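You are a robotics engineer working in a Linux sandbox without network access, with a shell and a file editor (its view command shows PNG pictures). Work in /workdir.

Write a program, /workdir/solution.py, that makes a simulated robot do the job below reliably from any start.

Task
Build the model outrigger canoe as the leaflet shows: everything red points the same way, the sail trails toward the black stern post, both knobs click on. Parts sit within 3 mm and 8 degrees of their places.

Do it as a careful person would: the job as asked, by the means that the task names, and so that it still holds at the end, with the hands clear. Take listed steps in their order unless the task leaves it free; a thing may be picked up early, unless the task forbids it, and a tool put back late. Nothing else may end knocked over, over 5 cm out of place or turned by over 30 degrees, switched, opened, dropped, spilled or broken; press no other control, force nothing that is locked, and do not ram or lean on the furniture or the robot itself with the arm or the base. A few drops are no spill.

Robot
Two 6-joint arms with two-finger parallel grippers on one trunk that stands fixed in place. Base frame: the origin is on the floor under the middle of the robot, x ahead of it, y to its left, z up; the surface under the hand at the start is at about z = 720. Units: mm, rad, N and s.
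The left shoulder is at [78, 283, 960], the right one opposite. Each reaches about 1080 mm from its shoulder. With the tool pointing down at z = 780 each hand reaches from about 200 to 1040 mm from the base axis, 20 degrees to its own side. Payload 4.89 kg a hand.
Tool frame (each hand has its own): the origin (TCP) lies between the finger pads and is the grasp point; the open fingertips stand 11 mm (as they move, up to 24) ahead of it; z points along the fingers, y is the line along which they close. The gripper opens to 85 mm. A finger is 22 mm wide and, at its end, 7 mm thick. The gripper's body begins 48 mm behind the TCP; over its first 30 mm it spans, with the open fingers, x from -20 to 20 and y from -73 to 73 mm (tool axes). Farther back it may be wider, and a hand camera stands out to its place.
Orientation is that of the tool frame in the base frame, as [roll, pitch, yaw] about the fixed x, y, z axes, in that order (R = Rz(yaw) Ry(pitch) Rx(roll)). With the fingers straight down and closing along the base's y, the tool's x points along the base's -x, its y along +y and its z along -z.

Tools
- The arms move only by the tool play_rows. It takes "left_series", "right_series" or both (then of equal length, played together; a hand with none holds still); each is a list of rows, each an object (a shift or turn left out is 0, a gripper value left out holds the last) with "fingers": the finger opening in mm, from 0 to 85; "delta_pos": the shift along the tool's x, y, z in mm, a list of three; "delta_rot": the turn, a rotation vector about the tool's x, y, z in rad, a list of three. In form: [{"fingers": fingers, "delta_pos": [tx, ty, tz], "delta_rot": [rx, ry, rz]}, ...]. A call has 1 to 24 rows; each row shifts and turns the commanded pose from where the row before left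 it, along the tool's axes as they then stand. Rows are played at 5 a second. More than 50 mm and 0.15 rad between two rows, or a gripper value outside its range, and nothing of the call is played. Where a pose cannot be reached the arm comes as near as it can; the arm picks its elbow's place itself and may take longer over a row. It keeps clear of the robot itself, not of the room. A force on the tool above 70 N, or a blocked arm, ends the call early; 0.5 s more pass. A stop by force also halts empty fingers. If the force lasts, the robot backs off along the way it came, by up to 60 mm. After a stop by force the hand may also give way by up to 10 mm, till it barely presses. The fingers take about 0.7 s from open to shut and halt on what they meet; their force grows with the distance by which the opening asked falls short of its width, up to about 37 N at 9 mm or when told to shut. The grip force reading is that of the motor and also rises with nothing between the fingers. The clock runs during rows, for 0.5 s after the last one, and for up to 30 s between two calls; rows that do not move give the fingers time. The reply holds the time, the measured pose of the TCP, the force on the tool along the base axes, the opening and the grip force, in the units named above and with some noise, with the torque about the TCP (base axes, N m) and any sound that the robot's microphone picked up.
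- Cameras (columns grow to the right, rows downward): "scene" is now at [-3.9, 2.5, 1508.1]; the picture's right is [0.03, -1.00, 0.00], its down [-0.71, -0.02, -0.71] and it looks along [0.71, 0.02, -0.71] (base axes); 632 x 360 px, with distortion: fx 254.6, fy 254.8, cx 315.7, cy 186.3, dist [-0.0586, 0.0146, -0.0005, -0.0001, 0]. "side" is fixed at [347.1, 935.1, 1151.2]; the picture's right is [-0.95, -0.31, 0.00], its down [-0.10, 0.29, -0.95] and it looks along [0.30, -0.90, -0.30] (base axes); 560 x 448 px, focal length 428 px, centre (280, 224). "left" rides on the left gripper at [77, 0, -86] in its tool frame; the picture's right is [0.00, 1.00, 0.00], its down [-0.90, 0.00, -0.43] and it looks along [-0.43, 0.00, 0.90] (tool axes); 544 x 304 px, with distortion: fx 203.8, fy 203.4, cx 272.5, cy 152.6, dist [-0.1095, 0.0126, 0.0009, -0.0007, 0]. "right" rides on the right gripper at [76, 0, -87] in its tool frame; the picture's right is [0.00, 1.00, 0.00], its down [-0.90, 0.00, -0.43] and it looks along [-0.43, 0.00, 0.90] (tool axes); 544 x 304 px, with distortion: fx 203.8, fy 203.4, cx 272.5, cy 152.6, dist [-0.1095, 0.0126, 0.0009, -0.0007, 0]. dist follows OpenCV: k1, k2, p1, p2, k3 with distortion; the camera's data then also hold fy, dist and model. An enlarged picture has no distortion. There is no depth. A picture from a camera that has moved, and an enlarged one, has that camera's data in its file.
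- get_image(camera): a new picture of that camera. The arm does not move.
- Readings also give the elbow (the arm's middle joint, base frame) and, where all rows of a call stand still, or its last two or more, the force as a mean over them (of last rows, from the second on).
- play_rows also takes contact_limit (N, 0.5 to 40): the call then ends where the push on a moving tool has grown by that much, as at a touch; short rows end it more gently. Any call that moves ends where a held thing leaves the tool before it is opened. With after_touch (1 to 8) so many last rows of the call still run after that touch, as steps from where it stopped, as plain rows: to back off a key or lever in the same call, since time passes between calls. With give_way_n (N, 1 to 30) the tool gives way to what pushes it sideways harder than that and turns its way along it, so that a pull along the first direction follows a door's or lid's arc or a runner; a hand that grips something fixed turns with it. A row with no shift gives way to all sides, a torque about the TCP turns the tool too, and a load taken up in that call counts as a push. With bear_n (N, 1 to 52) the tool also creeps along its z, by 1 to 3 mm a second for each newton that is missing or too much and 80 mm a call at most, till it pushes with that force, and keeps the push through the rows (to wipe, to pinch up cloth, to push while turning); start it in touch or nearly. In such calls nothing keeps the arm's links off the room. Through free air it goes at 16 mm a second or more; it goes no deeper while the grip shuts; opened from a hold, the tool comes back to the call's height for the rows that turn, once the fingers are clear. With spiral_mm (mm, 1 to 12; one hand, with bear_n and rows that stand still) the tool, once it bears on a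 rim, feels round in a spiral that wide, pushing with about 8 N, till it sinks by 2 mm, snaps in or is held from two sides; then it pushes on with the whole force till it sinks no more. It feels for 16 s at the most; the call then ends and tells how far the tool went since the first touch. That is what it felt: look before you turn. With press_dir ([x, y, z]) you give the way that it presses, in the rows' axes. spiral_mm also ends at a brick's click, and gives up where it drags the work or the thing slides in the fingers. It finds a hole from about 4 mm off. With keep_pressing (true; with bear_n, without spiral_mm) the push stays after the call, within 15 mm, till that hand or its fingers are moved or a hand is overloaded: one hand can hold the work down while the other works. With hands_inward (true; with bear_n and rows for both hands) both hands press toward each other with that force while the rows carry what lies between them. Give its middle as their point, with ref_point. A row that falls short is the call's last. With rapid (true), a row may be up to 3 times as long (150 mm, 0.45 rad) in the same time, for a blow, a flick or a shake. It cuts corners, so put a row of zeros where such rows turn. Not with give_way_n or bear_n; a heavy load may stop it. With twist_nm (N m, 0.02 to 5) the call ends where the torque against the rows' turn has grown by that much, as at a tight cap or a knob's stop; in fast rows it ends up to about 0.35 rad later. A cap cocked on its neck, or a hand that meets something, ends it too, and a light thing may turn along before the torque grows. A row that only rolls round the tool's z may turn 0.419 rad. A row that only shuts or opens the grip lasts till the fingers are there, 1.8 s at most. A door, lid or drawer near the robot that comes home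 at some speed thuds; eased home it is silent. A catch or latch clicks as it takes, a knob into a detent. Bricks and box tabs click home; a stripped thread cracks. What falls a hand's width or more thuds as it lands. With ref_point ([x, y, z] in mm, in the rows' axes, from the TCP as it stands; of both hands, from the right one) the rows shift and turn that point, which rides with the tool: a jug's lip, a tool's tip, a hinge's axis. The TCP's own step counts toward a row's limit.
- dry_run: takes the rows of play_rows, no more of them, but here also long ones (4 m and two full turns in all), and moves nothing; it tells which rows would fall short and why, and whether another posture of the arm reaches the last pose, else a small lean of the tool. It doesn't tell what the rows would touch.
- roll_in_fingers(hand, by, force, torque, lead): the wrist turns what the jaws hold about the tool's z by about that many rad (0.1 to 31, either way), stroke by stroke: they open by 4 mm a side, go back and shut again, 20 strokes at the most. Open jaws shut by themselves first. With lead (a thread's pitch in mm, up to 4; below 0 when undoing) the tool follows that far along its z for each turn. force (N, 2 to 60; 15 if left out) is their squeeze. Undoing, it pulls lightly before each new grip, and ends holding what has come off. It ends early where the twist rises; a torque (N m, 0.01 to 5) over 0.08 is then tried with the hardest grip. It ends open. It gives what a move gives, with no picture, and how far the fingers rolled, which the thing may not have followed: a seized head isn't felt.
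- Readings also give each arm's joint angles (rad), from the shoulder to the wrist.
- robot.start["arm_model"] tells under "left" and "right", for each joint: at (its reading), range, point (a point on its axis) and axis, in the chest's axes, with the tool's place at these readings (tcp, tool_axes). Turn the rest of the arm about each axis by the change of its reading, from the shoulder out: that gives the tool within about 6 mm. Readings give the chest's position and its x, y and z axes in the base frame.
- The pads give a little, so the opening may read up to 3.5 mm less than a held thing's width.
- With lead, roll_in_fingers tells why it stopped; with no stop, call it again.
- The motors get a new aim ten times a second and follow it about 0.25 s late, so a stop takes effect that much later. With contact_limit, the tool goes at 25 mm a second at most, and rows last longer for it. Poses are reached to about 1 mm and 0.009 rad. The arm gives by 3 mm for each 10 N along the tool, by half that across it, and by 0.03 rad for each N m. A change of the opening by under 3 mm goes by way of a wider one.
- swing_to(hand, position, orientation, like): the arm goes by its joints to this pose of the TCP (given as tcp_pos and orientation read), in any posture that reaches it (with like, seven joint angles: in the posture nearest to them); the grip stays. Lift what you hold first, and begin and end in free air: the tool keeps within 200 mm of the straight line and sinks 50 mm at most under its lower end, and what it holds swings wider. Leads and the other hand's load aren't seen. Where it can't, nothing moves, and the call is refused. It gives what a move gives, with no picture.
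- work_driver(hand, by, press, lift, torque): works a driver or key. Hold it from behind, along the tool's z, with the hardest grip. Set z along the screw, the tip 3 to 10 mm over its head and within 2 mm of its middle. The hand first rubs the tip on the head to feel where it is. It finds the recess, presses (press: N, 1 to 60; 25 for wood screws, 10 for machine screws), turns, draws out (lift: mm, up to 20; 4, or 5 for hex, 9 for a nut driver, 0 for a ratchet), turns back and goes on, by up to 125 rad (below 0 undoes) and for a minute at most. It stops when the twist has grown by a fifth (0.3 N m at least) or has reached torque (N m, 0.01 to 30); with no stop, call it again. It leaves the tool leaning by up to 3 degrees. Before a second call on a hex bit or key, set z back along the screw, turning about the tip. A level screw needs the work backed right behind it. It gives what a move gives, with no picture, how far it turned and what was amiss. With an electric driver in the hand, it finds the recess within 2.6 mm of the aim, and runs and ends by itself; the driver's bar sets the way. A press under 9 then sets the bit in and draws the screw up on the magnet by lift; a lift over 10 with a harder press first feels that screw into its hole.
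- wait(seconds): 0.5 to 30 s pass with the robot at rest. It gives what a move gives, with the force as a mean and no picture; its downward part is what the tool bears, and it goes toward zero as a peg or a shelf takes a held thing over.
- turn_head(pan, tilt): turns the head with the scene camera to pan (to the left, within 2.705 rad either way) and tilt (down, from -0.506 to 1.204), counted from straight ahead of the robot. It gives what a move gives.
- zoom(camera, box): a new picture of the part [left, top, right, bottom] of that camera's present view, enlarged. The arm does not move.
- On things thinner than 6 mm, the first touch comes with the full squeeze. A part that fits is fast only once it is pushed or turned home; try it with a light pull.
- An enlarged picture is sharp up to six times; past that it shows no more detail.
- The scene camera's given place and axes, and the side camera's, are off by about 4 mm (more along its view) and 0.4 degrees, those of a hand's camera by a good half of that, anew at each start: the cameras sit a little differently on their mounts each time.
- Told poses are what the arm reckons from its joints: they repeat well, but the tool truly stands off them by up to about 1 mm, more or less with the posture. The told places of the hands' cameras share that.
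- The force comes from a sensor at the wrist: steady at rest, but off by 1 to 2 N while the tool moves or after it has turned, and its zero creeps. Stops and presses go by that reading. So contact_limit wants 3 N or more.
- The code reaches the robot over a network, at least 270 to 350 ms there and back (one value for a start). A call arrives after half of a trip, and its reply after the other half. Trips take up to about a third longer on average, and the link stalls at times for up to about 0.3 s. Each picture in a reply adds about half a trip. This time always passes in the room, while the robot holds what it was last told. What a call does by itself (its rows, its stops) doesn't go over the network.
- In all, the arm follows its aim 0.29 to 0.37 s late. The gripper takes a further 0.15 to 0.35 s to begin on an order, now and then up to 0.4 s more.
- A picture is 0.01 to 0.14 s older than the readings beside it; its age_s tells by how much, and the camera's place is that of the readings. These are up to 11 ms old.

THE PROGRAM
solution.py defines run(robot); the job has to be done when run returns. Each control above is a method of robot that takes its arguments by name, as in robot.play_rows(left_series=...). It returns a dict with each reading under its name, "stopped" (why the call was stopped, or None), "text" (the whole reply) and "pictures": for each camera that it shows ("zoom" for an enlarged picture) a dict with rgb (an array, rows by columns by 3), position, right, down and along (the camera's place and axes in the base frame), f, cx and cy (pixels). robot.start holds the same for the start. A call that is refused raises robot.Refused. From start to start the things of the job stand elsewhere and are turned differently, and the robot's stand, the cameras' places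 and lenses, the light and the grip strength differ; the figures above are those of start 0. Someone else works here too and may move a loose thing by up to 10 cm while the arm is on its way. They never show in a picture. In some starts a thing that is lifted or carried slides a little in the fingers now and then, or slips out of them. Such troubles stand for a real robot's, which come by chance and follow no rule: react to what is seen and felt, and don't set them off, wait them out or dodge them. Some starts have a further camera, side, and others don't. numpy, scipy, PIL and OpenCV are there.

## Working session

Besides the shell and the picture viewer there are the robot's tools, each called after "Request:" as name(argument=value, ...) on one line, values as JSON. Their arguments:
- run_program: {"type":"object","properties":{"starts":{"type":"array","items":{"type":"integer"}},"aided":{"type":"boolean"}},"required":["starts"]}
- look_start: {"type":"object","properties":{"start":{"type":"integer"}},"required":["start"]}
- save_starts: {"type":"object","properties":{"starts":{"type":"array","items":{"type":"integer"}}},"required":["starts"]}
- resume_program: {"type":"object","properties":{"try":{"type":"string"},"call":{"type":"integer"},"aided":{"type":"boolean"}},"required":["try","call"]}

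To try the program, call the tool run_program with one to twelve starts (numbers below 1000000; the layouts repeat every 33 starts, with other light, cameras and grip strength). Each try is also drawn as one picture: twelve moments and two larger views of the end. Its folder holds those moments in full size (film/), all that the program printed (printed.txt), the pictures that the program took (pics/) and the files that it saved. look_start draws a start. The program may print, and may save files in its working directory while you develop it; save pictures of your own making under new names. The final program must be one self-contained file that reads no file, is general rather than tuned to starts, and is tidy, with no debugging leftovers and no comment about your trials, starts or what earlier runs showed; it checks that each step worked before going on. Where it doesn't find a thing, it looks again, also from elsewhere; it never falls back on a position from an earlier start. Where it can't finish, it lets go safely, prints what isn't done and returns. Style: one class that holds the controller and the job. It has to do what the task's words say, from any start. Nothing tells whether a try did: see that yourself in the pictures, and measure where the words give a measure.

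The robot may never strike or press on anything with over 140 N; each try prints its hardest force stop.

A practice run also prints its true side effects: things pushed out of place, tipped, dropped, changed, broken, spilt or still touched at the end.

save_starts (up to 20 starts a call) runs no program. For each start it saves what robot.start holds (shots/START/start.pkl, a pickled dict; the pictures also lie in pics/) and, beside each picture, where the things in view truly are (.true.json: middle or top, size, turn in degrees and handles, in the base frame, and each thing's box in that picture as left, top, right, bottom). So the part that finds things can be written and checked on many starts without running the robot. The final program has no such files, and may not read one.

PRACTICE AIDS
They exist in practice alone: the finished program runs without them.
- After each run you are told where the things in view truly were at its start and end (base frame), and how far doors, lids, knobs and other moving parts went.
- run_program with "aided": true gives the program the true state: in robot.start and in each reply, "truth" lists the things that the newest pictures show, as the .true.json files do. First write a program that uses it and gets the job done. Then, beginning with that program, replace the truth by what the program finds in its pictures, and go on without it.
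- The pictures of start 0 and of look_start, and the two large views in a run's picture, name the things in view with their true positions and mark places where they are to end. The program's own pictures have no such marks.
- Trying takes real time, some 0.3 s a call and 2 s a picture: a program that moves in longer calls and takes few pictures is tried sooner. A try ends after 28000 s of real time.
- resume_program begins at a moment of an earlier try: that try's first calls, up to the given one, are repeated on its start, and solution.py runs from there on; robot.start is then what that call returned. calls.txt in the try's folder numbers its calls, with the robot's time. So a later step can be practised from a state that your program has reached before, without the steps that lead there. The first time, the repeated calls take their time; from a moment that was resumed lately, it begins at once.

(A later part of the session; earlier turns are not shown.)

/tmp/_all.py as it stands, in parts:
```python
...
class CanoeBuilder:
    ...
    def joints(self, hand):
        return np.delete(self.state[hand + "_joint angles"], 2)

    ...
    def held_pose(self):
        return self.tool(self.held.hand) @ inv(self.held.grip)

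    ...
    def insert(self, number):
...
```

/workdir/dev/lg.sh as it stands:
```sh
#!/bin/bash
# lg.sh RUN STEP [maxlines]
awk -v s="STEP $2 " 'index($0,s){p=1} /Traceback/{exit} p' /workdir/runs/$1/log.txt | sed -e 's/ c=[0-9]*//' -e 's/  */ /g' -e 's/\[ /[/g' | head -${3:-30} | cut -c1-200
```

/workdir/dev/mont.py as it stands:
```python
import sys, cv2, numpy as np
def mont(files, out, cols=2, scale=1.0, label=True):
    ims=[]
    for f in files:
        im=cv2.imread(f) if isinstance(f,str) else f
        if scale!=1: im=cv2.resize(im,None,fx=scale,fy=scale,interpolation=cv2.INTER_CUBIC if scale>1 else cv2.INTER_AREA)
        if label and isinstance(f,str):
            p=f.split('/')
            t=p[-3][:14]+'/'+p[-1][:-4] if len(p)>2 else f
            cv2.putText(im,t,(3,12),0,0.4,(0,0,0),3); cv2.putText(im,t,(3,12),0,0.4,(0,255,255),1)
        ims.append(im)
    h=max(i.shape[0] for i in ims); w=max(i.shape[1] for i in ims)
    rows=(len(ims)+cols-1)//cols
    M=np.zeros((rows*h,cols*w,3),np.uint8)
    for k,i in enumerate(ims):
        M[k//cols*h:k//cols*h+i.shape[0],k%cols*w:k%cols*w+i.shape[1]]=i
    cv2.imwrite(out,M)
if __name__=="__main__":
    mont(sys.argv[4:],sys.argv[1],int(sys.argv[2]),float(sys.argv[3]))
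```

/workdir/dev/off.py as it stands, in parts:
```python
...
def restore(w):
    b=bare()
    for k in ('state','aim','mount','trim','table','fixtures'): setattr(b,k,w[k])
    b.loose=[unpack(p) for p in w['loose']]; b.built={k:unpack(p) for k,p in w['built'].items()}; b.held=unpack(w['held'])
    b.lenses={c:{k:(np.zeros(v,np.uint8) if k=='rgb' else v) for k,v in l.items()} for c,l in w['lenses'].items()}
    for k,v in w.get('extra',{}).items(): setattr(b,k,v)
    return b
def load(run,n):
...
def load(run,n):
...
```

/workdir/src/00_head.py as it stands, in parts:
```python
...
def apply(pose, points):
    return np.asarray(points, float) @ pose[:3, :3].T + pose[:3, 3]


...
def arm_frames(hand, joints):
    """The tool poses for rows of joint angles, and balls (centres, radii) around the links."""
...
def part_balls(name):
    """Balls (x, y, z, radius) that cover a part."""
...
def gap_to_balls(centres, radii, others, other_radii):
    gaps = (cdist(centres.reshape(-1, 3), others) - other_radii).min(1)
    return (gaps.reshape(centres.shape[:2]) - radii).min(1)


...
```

```bash
cd /workdir && for s in 31 64 97; do echo == $s; bash dev/lg.sh 023_start$s 11 42; done
```

```text
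== 31
[360 t=922] STEP 11 sail
[363 t=930] PICK sail left cost 5.2 None w 18.0 tilt 38 at [854.8 449.8 855.2] b 0.98 err [-0.2 -0.2 0.2]
[366 t=937] grasped left w 17.9 miss [-0.3,0.1,-0.5] [0.1,0.0,0.0]° F [-0.3, 0.6, 0.0]
 mast [-0.5,-0.4,0.0] [0.2,-0.3,0.0]° s0.70 err [0.4 0.1 0. ] across s0.49
[372 t=946] hand [-1.1,0.2,0.4] [0.7,-2.7,1.4]° s0.43 w 17.2 err0 [-13.2 -10.3 7.3] err [-11.7 -14.5 9.4] yaw -109 tilt 7 | hull [-0.5,0.9,-0.8] s0.68
 off [-0.6,-0.4,43.0] [-0.2,2.5,-1.7]° F [-0.3, -0.0, 0.0]
 mast [0.0,-0.3,0.0] [0.2,0.0,0.0]° s0.66 err [0.1 0.9 -0. ] across s0.49
[376 t=951] hand [-0.4,0.0,0.5] [0.7,0.5,1.0]° s0.40 w 17.2 err0 [-11.1 -14.1 9.6] err [-10.3 -12.6 9.2] yaw -107 tilt 9 | hull [-0.1,-0.4,-0.8] s0.71
 off [-0.8,1.0,35.4] [0.6,-0.1,-1.4]° F [-0.1, 0.2, 1.6]
 mast [0.0,0.0,0.0] [0.0,0.0,0.0]° s0.72 err [-0.2 1.1 -0.1] across s0.49
[381 t=958] hand [-0.5,0.0,-0.3] [0.1,-1.7,0.2]° s0.45 w 17.2 err0 [-10.8 -9.8 7.6] err [-10.4 -13. 9.2] yaw -106 tilt 9 | hull [-0.2,-0.3,-0.9] s0.70
 off [0.0,0.2,35.0] [0.3,2.3,-0.1]° F [0.4, 0.1, 1.9]
 mast [-0.1,0.3,0.0] [-0.1,0.0,0.0]° s0.74 err [-0.8 1.3 -0.1] across s0.49
[386 t=965] hand [0.0,-0.1,-0.8] [0.2,-1.4,0.0]° s0.41 w 17.2 err0 [-10.2 -10.6 8.8] err [-10.2 -13.9 10.4] yaw -106 tilt 11 | hull [-0.1,0.2,-0.9] s0.72
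 off [1.3,0.1,34.5] [0.4,1.7,-0.2]° F [-0.0, 0.1, 2.6]
 mast [0.2,0.2,0.0] [-0.1,0.1,0.0]° s0.75 err [-0.7 1.2 -0.1] across s0.49
[391 t=972] hand [2.6,-0.2,-4.0] [0.1,0.7,-0.3]° s0.43 w 17.2 err0 [-10.4 -10.5 9.2] err [-10.6 -13.6 10.4] yaw -106 tilt 12 | hull [0.0,0.2,-0.9] s0.70
 off [4.9,1.0,34.9] [0.9,-0.3,0.4]° F [-0.1, 0.1, 1.8]
 mast [-0.1,0.3,0.0] [-0.2,-0.1,0.0]° s0.76 err [-0.7 0.5 -0.1] across s0.50
[396 t=978] hand [0.0,-0.1,-1.0] [0.2,-1.0,0.0]° s0.41 w 17.2 err0 [-11.2 -10.7 9.7] err [-11.2 -13.3 11.2] yaw -106 tilt 11 | hull [-0.2,0.0,-0.9] s0.71
 off [0.5,0.5,34.5] [0.7,1.5,-0.1]° F [-0.1, 0.2, 2.3]
 mast [0.0,0.1,0.0] [-0.1,0.1,0.0]° s0.74 err [0.4 0.3 -0.1] across s0.50
[401 t=985] hand [-0.1,-0.2,-0.8] [0.3,-1.0,-0.1]° s0.39 w 17.2 err0 [-10.2 -11.4 10.4] err [-10.3 -13.8 11.8] yaw -106 tilt 12 | hull [0.1,0.1,-0.9] s0.71
 off [0.5,1.2,34.0] [0.6,1.6,-0.3]° F [0.2, 0.5, 2.6]
 mast [-5.8,-4.4,-0.3] [2.3,-3.1,0.0]° s0.52 err [-0.1 -0.5 -1. ] across s0.47
[408 t=999] hand [0.0,0.2,0.4] [-0.2,1.4,0.0]° s0.30 w 17.2 err0 [-11.2 -11.3 10.6] err [-11.2 -8.2 9.3] yaw -106 tilt 14 | hull [-0.2,-0.2,-0.7] s0.60
 off [5.9,4.2,-6.5] [0.0,-1.3,0.2]° F [4.0, 1.2, 0.0]
 mast [-5.9,-4.3,-0.2] [2.2,-3.2,0.0]° s0.54 err [0.3 -0.4 -1.4] across s0.47
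[416 t=1017] hand [10.3,-0.9,-8.0] [0.7,12.1,-1.1]° s0.45 w 17.2 err0 [-10.8 -9. 9.1] err [-13.1 1. -1. ] yaw -106 tilt 12 | hull [-5.0,-2.5,-1.0] s0.61
 off [19.0,4.3,-6.6] [1.7,-12.0,-0.1]° F [3.7, 2.0, 0.5]
 mast [-3.1,-3.6,-0.1] [2.0,-1.7,0.0]° s0.66 err [0.3 0.3 -0.9] across s0.42
[422 t=1030] hand [1.1,0.5,-1.3] [-0.4,5.0,0.7]° s0.33 w 17.6 err0 [-15.4 -5.2 2.9] err [-14.8 3. -0.9] yaw -109 tilt 5 | hull [-1.2,-0.4,-0.6] s0.64
 off [-0.4,0.7,14.2] [0.2,-5.2,0.0]° F [-1.8, 3.6, -2.2]
[425 t=1037] TROUBLE the sail is jammed ['build', 'insert', 'peck', 'lift_off']
 fixture hull ['0.66', '0.66']
 fixture block ['0.90']
 fixture leaflet ['0.56']
 fixture rack ['0.82']
[436] t=1047 cpu=178 looked round missing []
 hull [732.4 125.4 720.2] [-0. 0. -89.6] err None
 block [744.1 443.3 719.9] [-0.1 -0.2 -88.7] err None
 leaflet [897.3 117.2 720.1] [-0. -0.1 -90. ] err None
== 64
[297 t=723] STEP 11 sail
[300 t=731] PICK sail left cost 5.2 None w 18.0 tilt 38 at [857.1 449.7 855.1] b 0.98 err [2.1 0.7 0.1]
[303 t=738] grasped left w 18.0 miss [-0.1,-0.7,0.1] [0.1,0.0,0.0]° F [-0.4, -0.2, -0.2]
 mast [-0.3,-0.6,0.0] [0.3,-0.2,0.0]° s0.60 err [-0.6 -0.3 0. ] across s0.48
[309 t=746] hand [4.4,2.0,6.1] [-2.8,-0.7,3.9]° s0.49 w 18.8 err0 [8.1 4. 5.1] err [16. 2.9 -2.4] yaw -67 tilt 5 | hull [0.1,-0.2,-0.6] s0.67
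 off [0.4,-2.0,34.9] [-5.0,0.5,-1.1]° F [-0.1, 1.6, -15.1]
 mast [1.1,0.3,0.0] [-0.2,0.6,0.0]° s0.54 err [-0.8 0.2 -1.9] across s0.48
[313 t=755] hand [0.2,-0.5,0.4] [1.0,1.2,-0.8]° s0.29 w 17.6 err0 [17.3 0.9 8.9] err [15.3 3.3 7.6] yaw -66 tilt 2 | hull [-0.2,0.3,-1.6] s0.69
 off [-0.3,-0.4,9.8] [1.9,-1.4,0.0]° F [0.1, -1.6, -11.7]
[316 t=763] TROUBLE the sail is jammed ['build', 'insert', 'peck', 'lift_off']
 fixture hull ['0.65', '0.65']
 fixture block ['0.86']
 fixture leaflet ['0.52']
 fixture rack ['0.83']
[327] t=772 cpu=119 looked round missing ['sail']
 hull [736. 119. 720.1] [-0. 0. -90.2] err None
 block [747. 443.5 719.7] [0. -0.1 -88.7] err None
 leaflet [897.1 116.9 720.1] [-0. -0. -90.3] err None
 rack [686.8 -397. 720.3] [-0. -0.1 -90.3] err None
 fixture hull ['0.65', '0.65']
 fixture block ['0.86']
 fixture leaflet ['0.52']
 fixture rack ['0.83']
[336] t=784 cpu=127 looked round missing ['sail']
 hull [735.9 119. 720.1] [-0. 0. -90.2] err None
 block [747.1 443.4 719.7] [-0. -0.1 -88.7] err None
 leaflet [897.2 116.8 720.1] [-0. -0. -90.3] err None
 rack [686.8 -396.8 720.3] [-0. -0.2 -90.3] err None
[342 t=809] EXAMINED sail wide [858. 397. 745.] merits ['-0.05', '-0.24'] at [1063.9 314.2 754.4] up [-0. -1. 0.2] err [348.9 173.2 -193.6] yaw -67 tilt 5
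 [345] heard thud
[348 t=829] EXAMINED sail wide [735. 94. 745.] merits ['-0.09', '-0.35'] at [675.6 171.8 805.6] up [-0.2 0.2 -1. ] err [-36.4 29.8 -141.4] yaw -69 tilt 6
[350 t=852] inspected [786. 147. 728.] missing ['sail']
[353 t=863] inspected [664. -363. 728.] missing ['sail']
[356 t=870] inspected [817. 357. 728.] missing ['sail']
[359 t=880] inspected [725. -33. 728.] missing ['sail']
[362 t=889] inspected [697. 447. 728.] missing ['sail']
[364 t=893] inspected [997. 446. 728.] missing ['sail']
[367 t=902] inspected [844. -333. 728.] missing ['sail']
[370 t=910] inspected [576. 148. 728.] missing ['sail']
[373 t=920] inspected [905. -124. 728.] missing ['sail']
[376 t=929] inspected [817. 567. 728.] missing ['sail']
[379 t=937] inspected [515. -32. 728.] missing ['sail']
== 97
[301 t=760] STEP 11 sail
[304 t=768] PICK sail left cost 5.2 None w 18.0 tilt 38 at [857.6 451.4 855.5] b 0.97 err [2.6 2.4 0.5]
[307 t=775] grasped left w 18.0 miss [0.0,-0.4,-0.2] [-0.2,-0.2,-0.2]° F [0.3, -0.8, -0.5]
 mast [0.4,-0.3,0.0] [0.2,0.2,0.0]° s0.78 err [0.5 -0.6 0.3] across s0.47
[313 t=783] hand [-1.1,1.3,-1.4] [-2.3,-3.7,4.2]° s0.42 w 18.9 err0 [7.8 8.9 3.5] err [16.5 1.3 7.1] yaw -68 tilt 6 | hull [0.1,0.6,-0.4] s0.69
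 off [0.9,-2.0,65.5] [-5.5,3.2,-1.5]° F [-0.6, 2.1, -11.4]
 mast [1.1,1.3,0.0] [-0.6,0.6,0.0]° s0.56 err [0. -0.3 2.5] across s0.53
[317 t=791] hand [-0.6,-0.6,-0.4] [2.2,3.2,-1.6]° s0.36 w 17.7 err0 [20.8 -2.2 21.1] err [15.8 4.3 19.4] yaw -68 tilt 4 | hull [-0.6,-0.2,1.9] s0.65
 off [-1.0,-1.4,24.7] [2.4,-3.3,-0.2]° F [-3.7, -3.8, -8.1]
[320 t=800] TROUBLE the sail is jammed ['build', 'insert', 'peck', 'lift_off']
 fixture hull ['0.67', '0.67']
 fixture block ['0.88']
 fixture leaflet ['0.56']
 fixture rack ['0.84']
[331] t=809 cpu=150 looked round missing []
 hull [736.2 119.6 720.1] [0. 0. -90.1] err None
 block [748.7 444.8 719.8] [0.3 -0.2 -88. ] err None
 leaflet [886.2 119.5 720.5] [-0.1 -0. -90.5] err None
 rack [688.6 -394. 720.2] [0.2 -0.1 -90.1] err None
 sail [729.1 146.1 983.3] up [0.1 0.1 1. ] b 0.70 err [15.1 4.1 35.3]
[337 t=828] EXAMINED sail close [729. 146. 983.] merits ['-0.15', '-0.45'] at [718.3 54.4 725.5] up [-0. 1. 0.1] err [4.3 -87.6 -222.5] yaw -68 tilt 5
 fixture hull ['0.66', '0.66']
 fixture block ['0.89']
 fixture leaflet ['0.55']
 fixture rack ['0.85']
[347] t=841 cpu=163 looked round missing ['sail']
 hull [736.1 119.5 720.2] [0. 0. -90.1] err None
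 block [748.8 444.8 719.8] [0.3 -0.2 -88. ] err None
 leaflet [886.1 119.7 720.5] [-0.1 -0.1 -90.5] err None
 rack [688.7 -394. 720.1] [0.2 -0.1 -90.1] err None
[353 t=862] EXAMINED sail wide [859. 399. 745.] merits ['0.12', '-0.18'] at [1068.7 252. 747.2] up [-0.1 -1. 0.1] err [354.7 110. -200.8] yaw -68 tilt 5
 [356] stopped: stopped in row 10 (left hand): the force on the tool passed its limit at 70 N (the readings are from after the stop); the commanded pose is now the measured one
[356 t=878] TROUBLE the left hand was stopped in row 10 (left hand): the force on the tool passed its limit at 70 N (the readings are from after the stop); the commanded pose is now the measured one [
[359 t=886] inspected [665. -362. 728.] missing ['sail']
[362 t=895] inspected [786. 147. 728.] missing ['sail']
[364 t=900] inspected [817. 357. 728.] missing ['sail']
[366 t=907] inspected [726. -32. 728.] missing ['sail']
[368 t=913] inspected [697. 478. 728.] missing ['sail']
[370 t=918] inspected [1087. 297. 728.] missing ['sail']
[373 t=927] inspected [845. -333. 728.] missing ['sail']
[376 t=937] inspected [1086. 87. 728.] missing ['sail']
[378 t=942] inspected [907. 447. 728.] missing ['sail']
```

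```bash
cd /workdir && cat > /tmp/own.py <<'E'
exec(open('/workdir/dev/off.py').read())
for run in sorted(glob.glob('/workdir/runs/023_*')+glob.glob('/workdir/runs/019_*')+glob.glob('/workdir/runs/018_*')+glob.glob('/workdir/runs/017_*')):
    out={}
    for f in sorted(glob.glob(run+'/v/*.pkl')):
        d=pickle.load(open(f,'rb')); w=d['world']
        if not w['held']: continue
        b=restore(w); h=b.held
        _,c,r=arm_frames(h.hand,b.joints(h.hand))
        balls=part_balls(h.kind.name)
        g=gap_to_balls(c,r,apply(b.held_pose(),balls[:,:3]),balls[:,3])[0]
        if g<60: out.setdefault((h.kind.name,h.hand),[]).append(int(g))
    print(os.path.basename(run),{k:v[:3] for k,v in out.items()})
E
OMP_NUM_THREADS=1 python3 /tmp/own.py
```

```text
017_start33 {('sail', 'right'): [50, 50, 49]}
017_start34 {('sail', 'right'): [50, 50, 49]}
017_start35 {('sail', 'right'): [50, 50, 51]}
017_start43 {('sail', 'left'): [9, 9, 9]}
017_start45 {('sail', 'right'): [49, 49, 44]}
017_start46 {('sail', 'right'): [49, 49, 53]}
017_start47 {}
017_start48 {('sail', 'right'): [49, 49, 49]}
017_start50 {('sail', 'right'): [49, 49, 49]}
017_start51 {('sail', 'left'): [49, 49]}
017_start52 {}
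017_start68 {('sail', 'right'): [48, 48, 47]}
018_start70 {}
018_start73 {('sail', 'right'): [48, 48, 48]}
018_start74 {('sail', 'right'): [48, 48, 46]}
018_start77 {}
018_start78 {('sail', 'right'): [49, 49, 44]}
018_start79 {('sail', 'right'): [49, 49, 45]}
018_start80 {}
018_start81 {('sail', 'right'): [50, 50, 51]}
018_start82 {}
018_start83 {('sail', 'right'): [49, 49, 50]}
018_start84 {('sail', 'left'): [49, 49]}
018_start85 {('sail', 'right'): [49, 49, 48]}
019_start100 {('sail', 'left'): [30, 30, 27], ('sail', 'right'): [49, 49, 49]}
019_start101 {('sail', 'right'): [50, 50, 49]}
019_start102 {('float', 'right'): [59]}
019_start103 {('sail', 'right'): [48, 48, 48]}
019_start104 {}
019_start105 {('sail', 'right'): [49, 49, 50]}
019_start106 {}
019_start107 {}
019_start108 {}
019_start109 {}
019_start110 {('sail', 'right'): [48, 48, 47]}
019_start99 {}
023_start21 {('sail', 'left'): [29, 29, 26]}
023_start26 {('sail', 'right'): [49, 49, 49]}
023_start31 {('sail', 'left'): [-15, -15, -12]}
023_start59 {('sail', 'right'): [50, 50, 48]}
023_start64 {('sail', 'left'): [-14, -14, -4]}
023_start97 {('sail', 'left'): [-12, -12, -7]}
```

```bash
cd /workdir && cat src/21_find.py
```

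```text
    @staticmethod
    def told_pose(picture):
        return axes_frame(picture["position"], np.array(picture["down"]), np.array(picture["along"]))

    def look(self, camera, points, margin=1.15, detail=2.8):
        """An enlarged view from this camera that takes in these points, at up to detail pixels a mm."""
        lens = self.lenses[camera]
        pose = self.tool(camera) @ self.mount[camera] if camera in SIDE else self.told_pose(lens) @ self.trim
        local = apply(inv(pose), points)
        flat = np.clip(local[:, :2] / np.maximum(local[:, 2:], 10), (-1.2, -0.8), (1.2, 0.8))
        (k1, k2), square = lens.get("dist", (0, 0))[:2], (flat ** 2).sum(1, keepdims=True)
        pixels = flat * (1 + k1 * square + k2 * square ** 2) * lens["f"] + (lens["cx"], lens["cy"])
        size = np.array(lens["rgb"].shape[1::-1])
        share = max(*np.ptp(pixels, axis=0) / size * margin, lens["f"] / norm(local.mean(0)) / detail)
        half = size / 2 * np.clip(share, 1 / 6, 0.85)
        middle = np.clip((pixels.min(0) + pixels.max(0)) / 2, half, size - half)
        reply = self.robot.zoom(camera=camera, box=np.r_[middle - half, middle + half].round(1).tolist())
        blinds = [(finger_shape(self.opening(hand)), self.tool(hand)) for hand in SIDE
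                  if hand == camera or (self.held and hand == self.held.hand)]
        return self.make_view(reply["pictures"]["zoom"], pose, blinds)

    def calibrate(self, hand):
        """Finds how the hand's camera truly sits, from its view of the fingers."""
        self.travel(hand, axes_frame((470, 220 * SIDE[hand], self.table + 270), Y, np.array([-0.5, 0, -1])))
        for width, needed in ((80, 0.65), (60, 0.6), (70, 0.5)):
            self.set_fingers(hand, width)
            fingers, tool = finger_shape(self.opening(hand)), self.tool(hand)
            view = self.look(hand, apply(tool, corners_of(fingers[:2])), 1.15, 6)
            view.blinds = []
            for play in (5, 3, 2):
                fits = [self.fit([view], fingers[:2], tool, [play] * 3 + [0.002] * 3, [(fingers[2:], tool)],
                                 view.pose) for _ in range(3)]
                found = max(fits, key=lambda found: found.support)
                tool = found.pose
            if found.support > needed:
                self.mount[hand] = inv(tool) @ view.pose
                return
        raise RuntimeError(f"the {hand} camera does not show the fingers")

    # ------------------------------------------------------------ finding things

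    def votes(self, view):
        """How much each pixel looks pale, red, brown and dark, against the table around it."""
        if view.votes is None:
            shrink = np.clip(0.25 / self.detail_of(view), 0.03, 0.6)
            small = cv2.resize(view.tint, None, fx=shrink, fy=shrink, interpolation=cv2.INTER_AREA)
            pixels = (np.argwhere(np.ones(small.shape[:2]))[:, ::-1] + 0.5) / shrink
            slab = self.trace(view, pixels, self.bodies())[1] == DARK
            light = small.reshape(-1, 3) - np.outer(slab, TINT[DARK] * X)
            light = light[light[:, 0] >= np.percentile(light[:, 0], 80) - 1.5]
            usual = np.r_[np.median(light[:, 0]), np.percentile(light[:, 1:], 35, axis=0)]
            plain = (abs(small - usual)[..., 1:] < (0.45, 0.25)).all(2) & (small[..., 0] > usual[0] - 1.1)
            plain = cv2.morphologyEx(plain.astype(np.uint8), cv2.MORPH_OPEN, np.ones((11, 11))) > 0
            nearest = ndimage.distance_transform_edt(~plain, return_distances=False, return_indices=True)
            gain = np.array([40, 120, 120], np.float32)
            ground = np.clip(small[tuple(nearest)] * gain + 128, 0, 255).astype(np.uint8)
            ground = cv2.medianBlur(np.pad(ground, ((12, 12), (12, 12), (0, 0)), "symmetric"), 25)[12:-12, 12:-12]
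            ground = cv2.resize((ground - np.float32(127.5)) / gain, tuple(view.size))
            ground[..., 0] = np.maximum(ground[..., 0], usual[0] - 0.3)
            light, yellow, red = cv2.split(cv2.GaussianBlur(view.tint - ground, (0, 0), 0.8))
            ruddy, scarlet = ramp(red - 0.3 * yellow, 0.12, 0.22), ramp(red - 0.4 * yellow, 0.62, 0.85)
            pale = ramp(yellow, 0.09, 0.22) * (1 - ruddy)
            view.votes = cv2.merge([pale, scarlet, ruddy - scarlet, ramp(-light, 0.6, 1.2) * (1 - ruddy - pale)])
        return view.votes

    def cover(self, view, shape, pose):
        """Pixels spread over a shape as this view shows it, their depths and colours, and its area."""
        drawn = self.project(view, apply(pose, corners_of(shape)))
        pixels = np.stack(np.meshgrid(*np.linspace(drawn.min(0), drawn.max(0), 40).T), 2).reshape(-1, 2)
        depth, colour, _ = self.trace(view, pixels, [(shape, pose)])
        own = colour != TABLE
        area = np.prod(np.ptp(drawn, axis=0) / 39 / view.f) * (depth[own] ** 2).sum()
        return pixels[own], depth[own], colour[own], area

    def propose(self, view, shape, pose, turns, place, known=False):
        """Turns and slides a shape over a place, to where the colours suit it; (merit, pose), best first."""
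        votes = self.votes(view)
        if view.known is not known:
            view.known = known
            view.merits = 1.2 * votes + 0.6 * votes[..., :3].sum(2, keepdims=True) + 0.3 * votes[..., 3:] - 0.8
            view.merits[known] = view.merits[[0, -1]] = view.merits[:, [0, -1]] = -0.05
        pixels, depth, colour, area = self.cover(view, shape, pose)
        few = self.random.permutation(len(pixels))[:int(700 / np.sqrt(len(turns) + 8))]
        points = view.pose[:3, 3] + self.rays(view, pixels[few]) * depth[few, None]
        pivot, layers = frame(apply(pose, middle_of(shape))), np.minimum(colour[few], DARK) - 1
        target, results = self.project(view, place), [(0.0, pose)]
        for turn in turns if len(few) else ():
            change = pivot @ frame(turn=Z * turn) @ inv(pivot)
            turned = apply(change, points)
            drawn = self.project(view, turned)
            columns, rows = (np.clip(along + (aim + 0.5 - along[:, None]), 0, size - 1).astype(int)
                             for along, aim, size in zip(drawn.T, target, view.size))
            merits = view.merits[rows, columns, layers].mean(1)
            anchor = turned[merits.argmax()]
            shift = self.on_level(view, target, anchor[2])[0] - anchor
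            results.append((merits.max() * area, frame(shift) @ change @ pose))
        return sorted(results, key=lambda result: -result[0])

    def check(self, view, shape, pose, spread, others, pivot=None):
        """Fits a shape, and adds how much of it is in sight and how well edges and colours agree."""
        found = self.fit([view], shape, pose, spread, others, pivot)
        found.seen, found.belief = 0.0, 0.0
        pixels, depth, colour, _ = self.cover(view, shape, found.pose)
        shown = (((pixels > 0) & (pixels < view.size - 1)).all(1)
                 & (self.trace(view, pixels, [*others, *view.blinds])[0] > depth - 1))
        if found.count and shown.any():
            column, row = np.rint(pixels[shown]).astype(int).T
            votes, colour = self.votes(view)[row, column], colour[shown]
            agreement = min(1.0, 0.3 + 1.4 * votes[np.arange(len(votes)), np.minimum(colour, DARK) - 1].mean())
            if (colour == RED).sum() > 3:
                agreement *= min(1.0, 0.5 + 1.5 * votes[colour == RED, 1:3].sum(1).mean())
            agreement *= max(0.5, 1 - 4 * (votes[:, 1] * (colour == PALE)).mean())
            found.seen, found.belief = shown.mean(), found.support * agreement
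        return found

    def check_lying(self, view, kind, pose, others):
        """Checks a part on its support; the float also end for end."""
        middle, spread = frame(apply(pose, middle_of(kind.shape))), (2.5, 2.5, 0.3, 0.008, 0.008, 0.05)
        fits = [self.check(view, kind.shape, middle @ spin @ inv(middle) @ pose, spread, others)
                for spin in spins(2 if kind.name == "float" else 1)]
        return max(fits, key=lambda found: found.belief)

    def is_vacant(self, kind, pose):
        """Whether nothing known stands where this part would."""
        balls = part_balls(kind.name)
        cores = apply(pose, np.r_[balls[:, :3], [middle_of(kind.shape)]])[:, None]
        inside = gap_to_bodies(cores, [2], self.bodies(), np.ones(len(cores))) < 0
        return inside.mean() < 0.35 and not inside[-1]

    def ground_under(self, point):
        """The height of the table, stand or block under a point."""
        for name, slab in (("hull", HULL[1]), ("block", BLOCK[0])):
            if name in self.fixtures:
                local = apply(inv(self.fixtures[name]), point)[:2]
                if (local > slab.low[:2]).all() and (local < slab.high[:2]).all():
                    return self.table + slab.high[2]
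        return self.table

    def blobs(self, view, mask, least):
        """The thickest places of the patches in a mask that cover over least mm2, largest first."""
        count, labels, stats, _ = cv2.connectedComponentsWithStats(mask.astype(np.uint8))
        thickness = cv2.distanceTransform(np.pad(mask, 1).astype(np.uint8), cv2.DIST_L2, 3)[1:-1, 1:-1]
        cores = np.reshape(ndimage.maximum_position(thickness, labels, range(count)), (-1, 2))[1:, ::-1]
        places = self.on_level(view, cores, self.table + 12)
        areas = stats[1:, 4] * (norm(places - view.pose[:3, 3], axis=1) / view.f) ** 2
        return [places[i] for i in np.argsort(-areas) if areas[i] > least]

    def explained(self, view):
        """The pixels that show a known thing or lie outside the work area."""
        rows, columns = np.mgrid[1:view.size[1]:3, 1:view.size[0]:3]
        pixels = np.c_[columns.ravel(), rows.ravel()].astype(float)
        colour = self.trace(view, pixels, self.bodies() + self.keep_out() + view.blinds)[1]
        spots = apply(inv(self.fixtures["hull"]), self.on_level(view, pixels, self.table))[:, :2]
        outside = ((spots < WORK_AREA[0]) | (spots > WORK_AREA[1])).any(1)
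        mask = (outside | (colour != TABLE)).reshape(rows.shape).astype(np.uint8)
        bare = (~outside & (colour == DARK)).reshape(rows.shape).astype(np.uint8)
        return [cv2.resize(layer, tuple(view.size)) for layer in (mask - bare, mask)]

    def discover(self, view, names):
        """Adds parts of these kinds for the coloured patches that nothing known accounts for."""
        votes, tried, masks = self.votes(view), [], None
        brush = np.ones((2 * int(1.5 * self.detail_of(view)) + 3,) * 2, np.uint8)
        coloured, dark = (cv2.morphologyEx((layer > 0.5).astype(np.uint8), cv2.MORPH_OPEN, brush[1:-1, 1:-1]) > 0
                          for layer in (votes[..., :3].sum(2), votes[..., 3] * ("stern post" in names)))
        for _ in range(14):
            masks = masks or [cv2.dilate(mask, brush) > 0 for mask in self.explained(view)]
            places = [place for place in self.blobs(view, (coloured & ~masks[0]) | (dark & ~masks[1]), 50)
                      if all(norm(place - other) > 8 for other in tried)]
            if not places:
                return
            tried.append(places[0])
            part = self.identify(view, names, places[0], masks[0] | (dark & masks[1]))
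            if part:
                self.loose.append(part)
                masks = None

    def identify(self, view, names, place, known):
        """The part of one of these kinds that lies at a place, if any fits."""
        ground, guesses = frame((*place[:2], self.ground_under(place))), []
        for kind in (KINDS[name] for name in names):
            count = 24 + int(np.ptp(corners_of(kind.shape), axis=0).max() / 6)
            for number, rest in enumerate(kind.rests):
                turns = headings(kind, rest, count)
                usual = number < kind.usual
                for _, pose in self.propose(view, kind.shape, ground @ rest, turns, place, known)[:min(len(turns), 3)]:
                    merit, pose = self.propose(view, kind.shape, pose, np.array([-2, 0, 2]) / count, place, known)[0]
                    guesses.append((merit * (1 if usual else 0.8), kind, pose, usual))
        guesses.sort(key=lambda guess: -guess[0])
        best, part, tried = 0, None, []
        for merit, kind, pose, usual in guesses:
            if merit > max(0.6 * guesses[0][0], 40) and tried.count(kind.name) < 3:
                tried.append(kind.name)
                found = self.check_lying(view, kind, pose, self.bodies())
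                if found.belief > max(0.45, best / merit) and found.seen > 0.6 and self.is_vacant(kind, found.pose):
                    best = found.belief * merit
                    part = sighting(kind, found.pose, found.belief * found.seen, usual and kind.name not in self.upset)
        return part

    def missing(self):
        """The kinds of which fewer parts are known for sure than the kit has."""
        sure = [part for part in self.loose if part.belief > SURE]
        known = [part.kind.name for part in (*sure, *self.built.values(), self.held) if part]
        return [name for name, kind in KINDS.items() if known.count(name) < kind.count]

    def forget(self, part):
        self.loose = [other for other in self.loose if other is not part]

    def observe(self, view, target=None):
        """Brings what is known about the things in this view up to date; of a target more is asked."""
        for name, pose in list(self.fixtures.items()):
            if name != "hull":
                found = self.fit([view], FIXTURES[name], pose, (3, 3, 0.1, 1e-3, 1e-3, 0.01), self.bodies(name))
                if found.support > 0.5 and found.count > 120:
                    self.fixtures[name] = found.pose
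        doubtful = []
        for part in sorted(self.loose, key=lambda part: part.belief):
            found = self.check_lying(view, part.kind, part.pose, self.bodies(part))
            if found.seen > 0.45 and found.belief > 0.36:
                faded = part is target and found.belief < 0.7 * part.belief
                part.pose, part.belief = found.pose, max(part.belief, found.belief * found.seen)
                if found.seen > 0.75 and (faded or part.belief < SURE + 0.05):
                    self.forget(part)
                    doubtful.append(part)
            elif found.seen > 0.45 and (part is target or found.belief < 0.3):
                self.forget(part)
        for name, place in IN_BLOCK:
            if "block" in self.fixtures and name in self.missing():
                found = self.check_lying(view, KINDS[name], self.fixtures["block"] @ place, self.bodies())
                if found.seen > 0.6 and found.belief > 0.36 and self.is_vacant(KINDS[name], frame(Z * 6) @ found.pose):
                    self.loose.append(sighting(KINDS[name], found.pose, found.belief + 0.1, plain=True))
        built = [part.kind.name for part in self.built.values()]
        alike = [name for name in ("float", "boom", "seat", "strut", "knob", "prow board")
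                 if built.count(name) < KINDS[name].count]
        self.discover(view, sorted({*alike, *self.missing()}))
        self.loose += [part for part in doubtful if self.is_vacant(part.kind, frame(Z * 3) @ part.pose)]

    def guess_fixture(self, view, shape, colour):
        """The likeliest poses of a large thing, going by the patches of its colour."""
        mask = cv2.morphologyEx((colour > 0.5).astype(np.uint8), cv2.MORPH_OPEN, np.ones((7, 7), np.uint8))
        guesses = []
        for place in [place for place in self.blobs(view, mask, 1500) if 400 < place[0] < 1200][:6]:
            pose = frame((*place[:2], self.table)) @ frame(-middle_of(shape) * (1, 1, 0))
            for _, pose in self.propose(view, shape, pose, np.arange(36) * np.pi / 18, place)[:3]:
                for _ in range(2):
                    merit, pose = self.propose(view, shape, pose, (-0.06, 0, 0.06), place)[0]
                guesses.append((merit, pose))
        return [pose for _, pose in sorted(guesses, key=lambda guess: -guess[0])[:8]]

    def confirm_fixture(self, view, name, shape, poses):
        """Fits a large thing's edges from these poses, and keeps the best fit if it is a clear one."""
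        for play, keep in ((14, 4), (10, 2), (4, 1)):
            fits = [self.fit([view], shape, pose, (play, play, 0.1, 1e-3, 1e-3, play / 200), self.bodies(name))
                    for pose in poses if self.in_picture(view, apply(pose, corners_of(shape))).mean() > 0.7]
            fits.sort(key=lambda found: -found.support)
            poses = [found.pose for found in fits[:keep]]
        self.trace_fixture(name, fits)
        if not fits or fits[0].support < CLEAR_FIT[name]:
            return False
        self.move_fixture(name, poses[0])
        return True

    def find_fixture(self, view, name):
        """Looks for a large thing where it last was and where colours suggest, then all over its side."""
        shape, votes = FIXTURES[name], self.votes(view)
        poses = [self.fixtures[name]] if name in self.fixtures else []
        if name == "hull":
            return self.confirm_fixture(view, name, shape, poses + self.guess_fixture(
                view, shape, votes[..., 1:3].sum(2)))
        if name == "block" and not poses:
            shape = BLOCK + [solid(piece.colour, apply(place, piece.points))
                             for kind, place in IN_BLOCK[:3] for piece in SHAPES[kind]]
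            poses = self.guess_fixture(view, shape, votes[..., 1:].sum(2))
        spots = product(*map(range, *BESIDE[name], (40, 40)), [0])
        return "hull" in self.fixtures and (self.confirm_fixture(view, name, shape, poses) or self.confirm_fixture(
            view, name, FIXTURES[name], [self.fixtures["hull"] @ frame(spot) for spot in spots]))

    def move_fixture(self, name, pose):
        if name == "hull":
            for part in self.built.values():
                part.pose = pose @ inv(self.fixtures[name]) @ part.pose
        self.fixtures[name] = pose

    def overview(self):
        """Finds the hull, the parts block, the leaflet and the rack with the head's camera."""
        for hand in SIDE:
            self.park(hand)
        unseen = list(FIXTURES)
        field = [(600, 600, self.table), (600, -650, self.table), (1100, 0, self.table + 250)]
        for pan in (0.0, 0.25, -0.25, 0.05):
            if unseen:
                self.state = self.robot.turn_head(pan=pan, tilt=0.8)
                self.lenses["scene"] = self.robot.get_image(camera="scene")["pictures"]["scene"]
                view = self.look("scene", apply(frame(turn=Z * pan), field), 1.0)
                unseen = [name for name in unseen if not self.find_fixture(view, name)]
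        for name in ("hull", "block", "leaflet"):
            if name not in self.fixtures:
                raise RuntimeError(f"the {name} is not to be seen")

    def look_round(self):
        self.overview()
        self.survey()

    def survey(self):
        """Looks the whole table over with the head's camera."""
        for ys, x in product(((-130, 400), (-400, -60)), (-280, 30, 340)):
            corners = list(product((x - 260, x + 260), ys, [0]))
            self.observe(self.look("scene", apply(self.fixtures["hull"], corners), 1.0))

    def peer(self, point, distance, without=None, earlier=()):
        """Brings a hand's camera to a clear view of a point, unlike the earlier views; tells which hand."""
        ways = [(0, 0), *product((0.25, 0.5, 0.75, 1.0), np.arange(12) * np.pi / 6)]
        slants = np.array([slant for slant, _ in ways])
        outward = np.array([(np.sin(s) * np.cos(a), np.sin(s) * np.sin(a), np.cos(s)) for s, a in ways])
        near_gap, far_gap = (gap_to_bodies(point + outward[:, None] * steps[:, None], np.ones(len(steps)),
                                           self.bodies(without), np.full(len(ways), float(ROOMY)))
                             for steps in (np.arange(10, 30, 4), np.arange(30, distance, 8)))
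        cameras = np.array([axes_frame(point + way * distance * far, Y, -way) @ spin @ frame(turn=X * -0.12)
                            for way in outward for far in (1, 1.4) for spin in spins(12)])
        alike = sum(outward @ unit(view.pose[:3, 3] - point) > 0.8 for view in earlier)
        demerits = (np.repeat(4 * slants + 8 * (near_gap < 0) + 0.5 * (ROOMY - far_gap) + 10 * alike, 24)
                    + np.tile(np.repeat((0, 2), 12), len(ways)))
        choices = []
        for hand in SIDE:
            tools = cameras @ inv(self.mount[hand])
            joints, good = joints_for(hand, tools)
            good[good] = self.room(hand, joints[good], self.load_balls(hand)) >= ROOMY
            effort = 0.6 * norm((joints - self.joints(hand)) * JOINT_COST, axis=1)
            effort += norm(point - arm_root(hand)) / 50 + self.random.uniform(0, 0.5, len(tools))
            choices += [(demerits[i] + effort[i], hand, tools[i]) for i in np.flatnonzero(good)]
        if not choices:
            raise RuntimeError("no camera can be brought to look there")
        _, hand, tool = min(choices, key=lambda choice: choice[0])
        self.park(OTHER[hand])
        self.travel(hand, tool)
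        return hand

    def inspect(self, point, radius):
        """Takes a close look at the table around a point."""
        hand = self.peer(point, 110 + radius)
        self.observe(self.look(hand, ring(point, radius), 1.0))

    def measure_hull(self):
        """Measures the hull from close by, and corrects the head's camera and its findings by that."""
        for _ in range(3):
            rough = self.fixtures["hull"]
            hand = self.peer(apply(rough, (0, -45, DECK)), 230)
            view = self.look(hand, apply(rough, corners_of(HULL)), 1.05)
            found = self.check(view, HULL, rough, (8, 8, 0.1, 1e-4, 1e-4, 0.02), self.bodies("hull"))
            if found.belief > 0.4:
                break
        else:
            raise RuntimeError("the hull cannot be measured")
        head = self.told_pose(self.lenses["scene"])
        before, self.fixtures["hull"] = head @ self.trim, found.pose
        self.trim = inv(head) @ found.pose @ inv(rough) @ before
        view = self.view_canoe()
        self.trim = inv(head) @ view.pose
        for _, pose in self.bodies("hull"):
            pixel = self.project(view, apply(view.pose @ inv(before), pose[:3, 3]))
            pose[:3, 3] = self.on_level(view, pixel, pose[2, 3])[0]

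    def measure_table(self, hand):
        """Finds the table's height by a light touch of the fingertips at a free spot."""
        tip = fingertip(0) - 0.7
        tool = axes_frame(self.free_spots()[0] + Z * tip, Y, -Z)
        self.set_fingers(hand, 0)
        self.travel(hand, frame(Z * 60) @ tool)
        self.glide(hand, frame(Z * 12) @ tool)
        if not self.feel(hand, frame(Z * -15) @ tool, 1.0, 4):
            raise RuntimeError("the table is not where it is seen")
        rise = self.tool(hand)[2, 3] - tip - self.table
        self.table += rise
        self.fixtures = {name: frame(Z * rise) @ pose for name, pose in self.fixtures.items()}
        for part in self.loose:
            part.pose = frame(Z * rise) @ part.pose
        self.glide(hand, frame(Z * 60) @ tool)

    def search(self, names):
        """Looks for parts with the hands' cameras, first where the head's camera cannot see."""
        spots = apply(self.fixtures["hull"], list(product(*map(range, *WORK_AREA, (30, 30)), [8])))
        eye = np.array(self.lenses["scene"]["position"])
        sight = spots[:, None] + unit(eye - spots)[:, None] * np.arange(0, 380, 8)[:, None]
        hidden = gap_to_bodies(sight, np.full(sight.shape[1], 8), self.bodies(), np.ones(len(spots))) < 0
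        taken = gap_to_bodies(sight[:, :1], [7], [(LEAFLET, self.fixtures["leaflet"])], np.ones(len(spots))) < 0
        promise = np.where(hidden, 1.0, 0.03) * ~taken
        promise[[self.ground_under(spot) > self.table for spot in spots]] *= 0.2
        for part in self.loose:
            if part.belief <= SURE:
                promise[norm(spots - part.pose[:3, 3], axis=1) < 90] += 4 if part.kind.name in names else 1
        near = cdist(spots, spots) < 110
        while set(names) & set(self.missing()) and (near @ promise).max() > 0.25:
            best = (near @ promise * ~taken).argmax()
            promise[near[best]] = 0
            self.succeeds(self.inspect, spots[best], 130)
            for name in names:
                self.resolve_doubts(name)
```

```bash
cd /workdir && cat src/22_examine.py; cat dev/ed.py
```

```text
    def colour_clues(self, view):
        """At every other pixel: how far off the known things are, and what speaks for each colour."""
        rows, columns = np.mgrid[:view.size[1]:2, :view.size[0]:2]
        depth, colour, _ = (found.reshape(*rows.shape, -1) for found in self.trace(
            view, np.c_[columns.ravel(), rows.ravel()].astype(float), self.bodies() + view.blinds))
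        votes, (light, yellow, red) = self.votes(view)[::2, ::2], cv2.split(view.tint[::2, ::2])
        warmth = np.minimum(yellow + red, np.median(yellow + red) + 0.15)
        brush = np.ones((int(20 * self.detail_of(view)) | 1,) * 2)
        blacker = cv2.morphologyEx(cv2.medianBlur(light + 3 * warmth, 5), cv2.MORPH_BLACKHAT, brush)
        signs = 2 * np.dstack([votes @ LOOKS_LIKE, ramp(blacker, 0.4, 0.8) * votes[..., 3]]) - 1
        expected = (colour == np.arange(PALE, PAD)) | (colour == PAD) | (colour == PAPER)
        return view, depth[..., 0], np.where(expected, np.minimum(signs, 0), signs)

    def colour_merit(self, clues, points, colours):
        """How far the clues bear out that there is something of these colours at these points."""
        merit = -1.0 * (points[..., 2] < self.table)
        for view, depth, signs in clues:
            pixels = np.clip(self.project(view, points) + 1, 0, view.size - 1).astype(int) // 2
            row, column = pixels[..., 1], pixels[..., 0]
            shown = norm(points - view.pose[:3, 3], axis=-1) < depth[row, column] + 2
            shown &= self.in_picture(view, points)
            merit += np.where(shown, signs[row, column, colours - 1], -0.2) / len(clues)
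        return merit

    def guess_poses(self, clues, kind, rest, spots):
        """Unlike poses in which a part best suits the clues: near one of its rests or, without one, anyhow."""
        (marks, colours), random = marks_of(kind.name), self.random
        turns, up = Rotation.from_quat(random.normal(size=(3000, 4))).as_matrix(), np.zeros(3)
        if rest is not None:
            turns = Rotation.from_rotvec(Z * random.uniform(-HALF, HALF, (3000, 1))).as_matrix() @ rest[:3, :3]
            up = rest[2, :3]
        shifts = random.choice(spots, 3000) - np.einsum("nij,nj->ni", turns, random.choice(marks, 3000))
        for play, keep, brood in ((0, 60, 1), (8, 30, 40), (6, 20, 60), (4, 16, 80), (2.5, 16, 80), (1.5, 16, 80)):
            steps = play * random.normal(size=(len(turns), brood, 6)) * np.linspace(0, 1, brood)[:, None]
            swings = Rotation.from_rotvec(steps[..., 3:].reshape(-1, 3) / (20 + norm(marks, axis=1).max()))
            turns = swings.as_matrix() @ np.repeat(turns, brood, 0)
            shifts = (shifts[:, None] + steps[..., :3]).reshape(-1, 3)
            merit = self.colour_merit(clues, marks @ turns.transpose(0, 2, 1) + shifts[:, None], colours)
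            merit = (merit.mean(1) + 0.2 * turns[:, 2] @ up).reshape(-1, brood)
            best = (merit.argmax(1) + brood * np.arange(len(merit)))[np.argsort(-merit.max(1))[:keep]]
            turns, shifts = turns[best], shifts[best]
        points = marks @ turns.transpose(0, 2, 1) + shifts[:, None]
        repeated = np.tril(norm(points - points[:, None], axis=3).max(2) < 4, -1).any(1)
        return [axes_frame(shift, *turn.T[1:]) @ frame(-middle_of(kind.shape))
                for turn, shift in zip(turns[~repeated], shifts[~repeated])][:6]

    def settle(self, kind, pose):
        """The pose in which a part lies flat on its support, if it nearly does."""
        middle = apply(pose, middle_of(kind.shape))
        ground = (*middle[:2], self.ground_under(middle))
        flat = [axes_frame(ground, (pose @ inv(rest @ same))[:3, 1], Z) @ rest @ same
                for rest, same in product(kind.rests, kind.same)]
        moves = [norm(apply(other - pose, corners_of(kind.shape)), axis=1).max() for other in flat]
        return flat[np.argmin(moves)] if min(moves) < 3.5 else pose

    def best_pose(self, views, clues, kind, guesses):
        """Fits a part from each guess. Edges that are found speak for a pose, the others against it."""
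        (marks, colours), others, poses, figures = marks_of(kind.name), self.bodies(), [], []
        spread = np.repeat((1, 1 / min(40, norm(marks, axis=1).max())), 3)
        for pose in guesses:
            for play in (3.5, 1.5):
                pose = self.fit(views, kind.shape, pose, play * spread, others).pose
            checks = [self.check(view, kind.shape, pose, (1, 1, 0.1, 1e-3, 1e-3, 1e-3), others) for view in views]
            poses.append(pose)
            figures.append((sum((found.belief - 0.35) * found.count for found in checks),
                            sum(found.count for found in checks) + 1,
                            self.colour_merit(clues, apply(pose, marks + middle_of(kind.shape)), colours).mean()))
        edges, counts, colour = np.transpose(figures)
        merits = edges / counts.max() + 0.3 * colour
        self.trace_recognise(kind, list(zip(merits, poses)))
        return merits.max(), poses[merits.argmax()]

    def recognise(self, views, kind, point, radius, guesses):
        """How well, and in what pose near a point, several views show a part."""
        clues, (marks, colours) = [self.colour_clues(view) for view in views], marks_of(kind.name)
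        spots = self.random.uniform((-1, -1, 0), 1, (60000, 3)) * (radius, radius, 90) + (*point[:2], self.table)
        chance = np.exp(9 * self.colour_merit(clues, spots, np.bincount(colours).argmax()))
        spots = self.random.choice(spots, 3000, p=chance / chance.sum())
        guesses = sum((self.guess_poses(clues, kind, rest, spots) for rest in (*kind.rests, None)), guesses)
        middle = frame(middle_of(kind.shape))
        rivals = self.best_pose(views, clues, kind, guesses)[1] @ middle @ SQUARE_TURNS
        ups = np.concatenate([rest[2, :3] @ kind.same[:, :3, :3] for rest in kind.rests])
        merits = self.colour_merit(clues, carried(rivals, marks), colours).mean(1)
        merits += 0.3 * (rivals[:, 2, :3] @ ups.T).max(1)
        return self.best_pose(views, clues, kind, rivals[merits > merits.max() - 0.2] @ inv(middle))

    def examine(self, kind, place, part=None):
        """Looks from three sides for a part that may lie in any way: near a place, or where it was seen."""
        corners, points = corners_of(kind.shape), ring(place, 140)
        if part:
            points = apply(part.pose, corners)
            points += 20 * unit(points - place)
        radius, views = norm(points - place, axis=1).max(), []
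        for _ in range(3):
            views.append(self.look(self.peer(place, 140 + 0.7 * radius, part, views), points, 1.0))
        self.forget(part)
        trusted = [other for name in KINDS for other in self.candidates(name) if other.belief > SURE]
        doubtful, self.loose = [other for other in self.loose if id(other) not in map(id, trusted)], trusted
        merit, pose = self.recognise(views, kind, place, radius, [part.pose] if part else [])
        confirmed = part and part.belief > 0.65 and norm(apply(pose - part.pose, corners), axis=1).max() < 5
        if merit > (0 if confirmed else 0.24 if part else 0.12):
            self.loose.append(sighting(kind, self.settle(kind, pose), 0.6, plain=bool(part)))
        self.loose += [other for other in doubtful if self.is_vacant(other.kind, frame(Z * 3) @ other.pose)]
import re,glob
def _which(test):
    fs=[f for f in sorted(glob.glob('/workdir/src/*.py')) if test(open(f).read())]; assert len(fs)==1,fs; return fs[0]
def sub(a,b,f=None):
    f=f or _which(lambda s:a in s); s=open(f).read(); assert s.count(a)==1,(f,a,s.count(a)); open(f,'w').write(s.replace(a,b))
def method(name,new,f=None):
    pat=r'^    def %s\(.*?(?=^    (?:def |@|# ---)|^\ndef |\Z)'%name
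    f=f or _which(lambda s:re.search(pat,s,re.S|re.M)); s=open(f).read(); m=re.search(pat,s,re.S|re.M)
    new=new.strip('\n')
    open(f,'w').write(s[:m.start()]+(new+('\n\n' if m.end()<len(s) else '\n') if new else '')+s[m.end():])
```

```bash
cd /workdir && python3 - <<'E'
import sys,glob,os,json; sys.path.insert(0,'dev')
from mont import mont
import cv2
ims=[]
fs=sorted(glob.glob('runs/022_start31/pics/*_zoom.png'),key=lambda f:int(os.path.basename(f).split('_')[0]))
for f in fs:
    n=int(os.path.basename(f).split('_')[0]); j=json.load(open(f[:-4]+'.json'))
    if n>470 and j['position'][0]>200:
        im=cv2.imread(f); im=cv2.resize(im,(330,186),interpolation=cv2.INTER_AREA); cv2.putText(im,str(n),(3,14),0,.5,(0,255,255),1); ims.append(im)
print(len(ims))
mont(ims[:15]+ims[60:65]+ims[-5:],'/tmp/m.png',5)
E
```

```text
200
```

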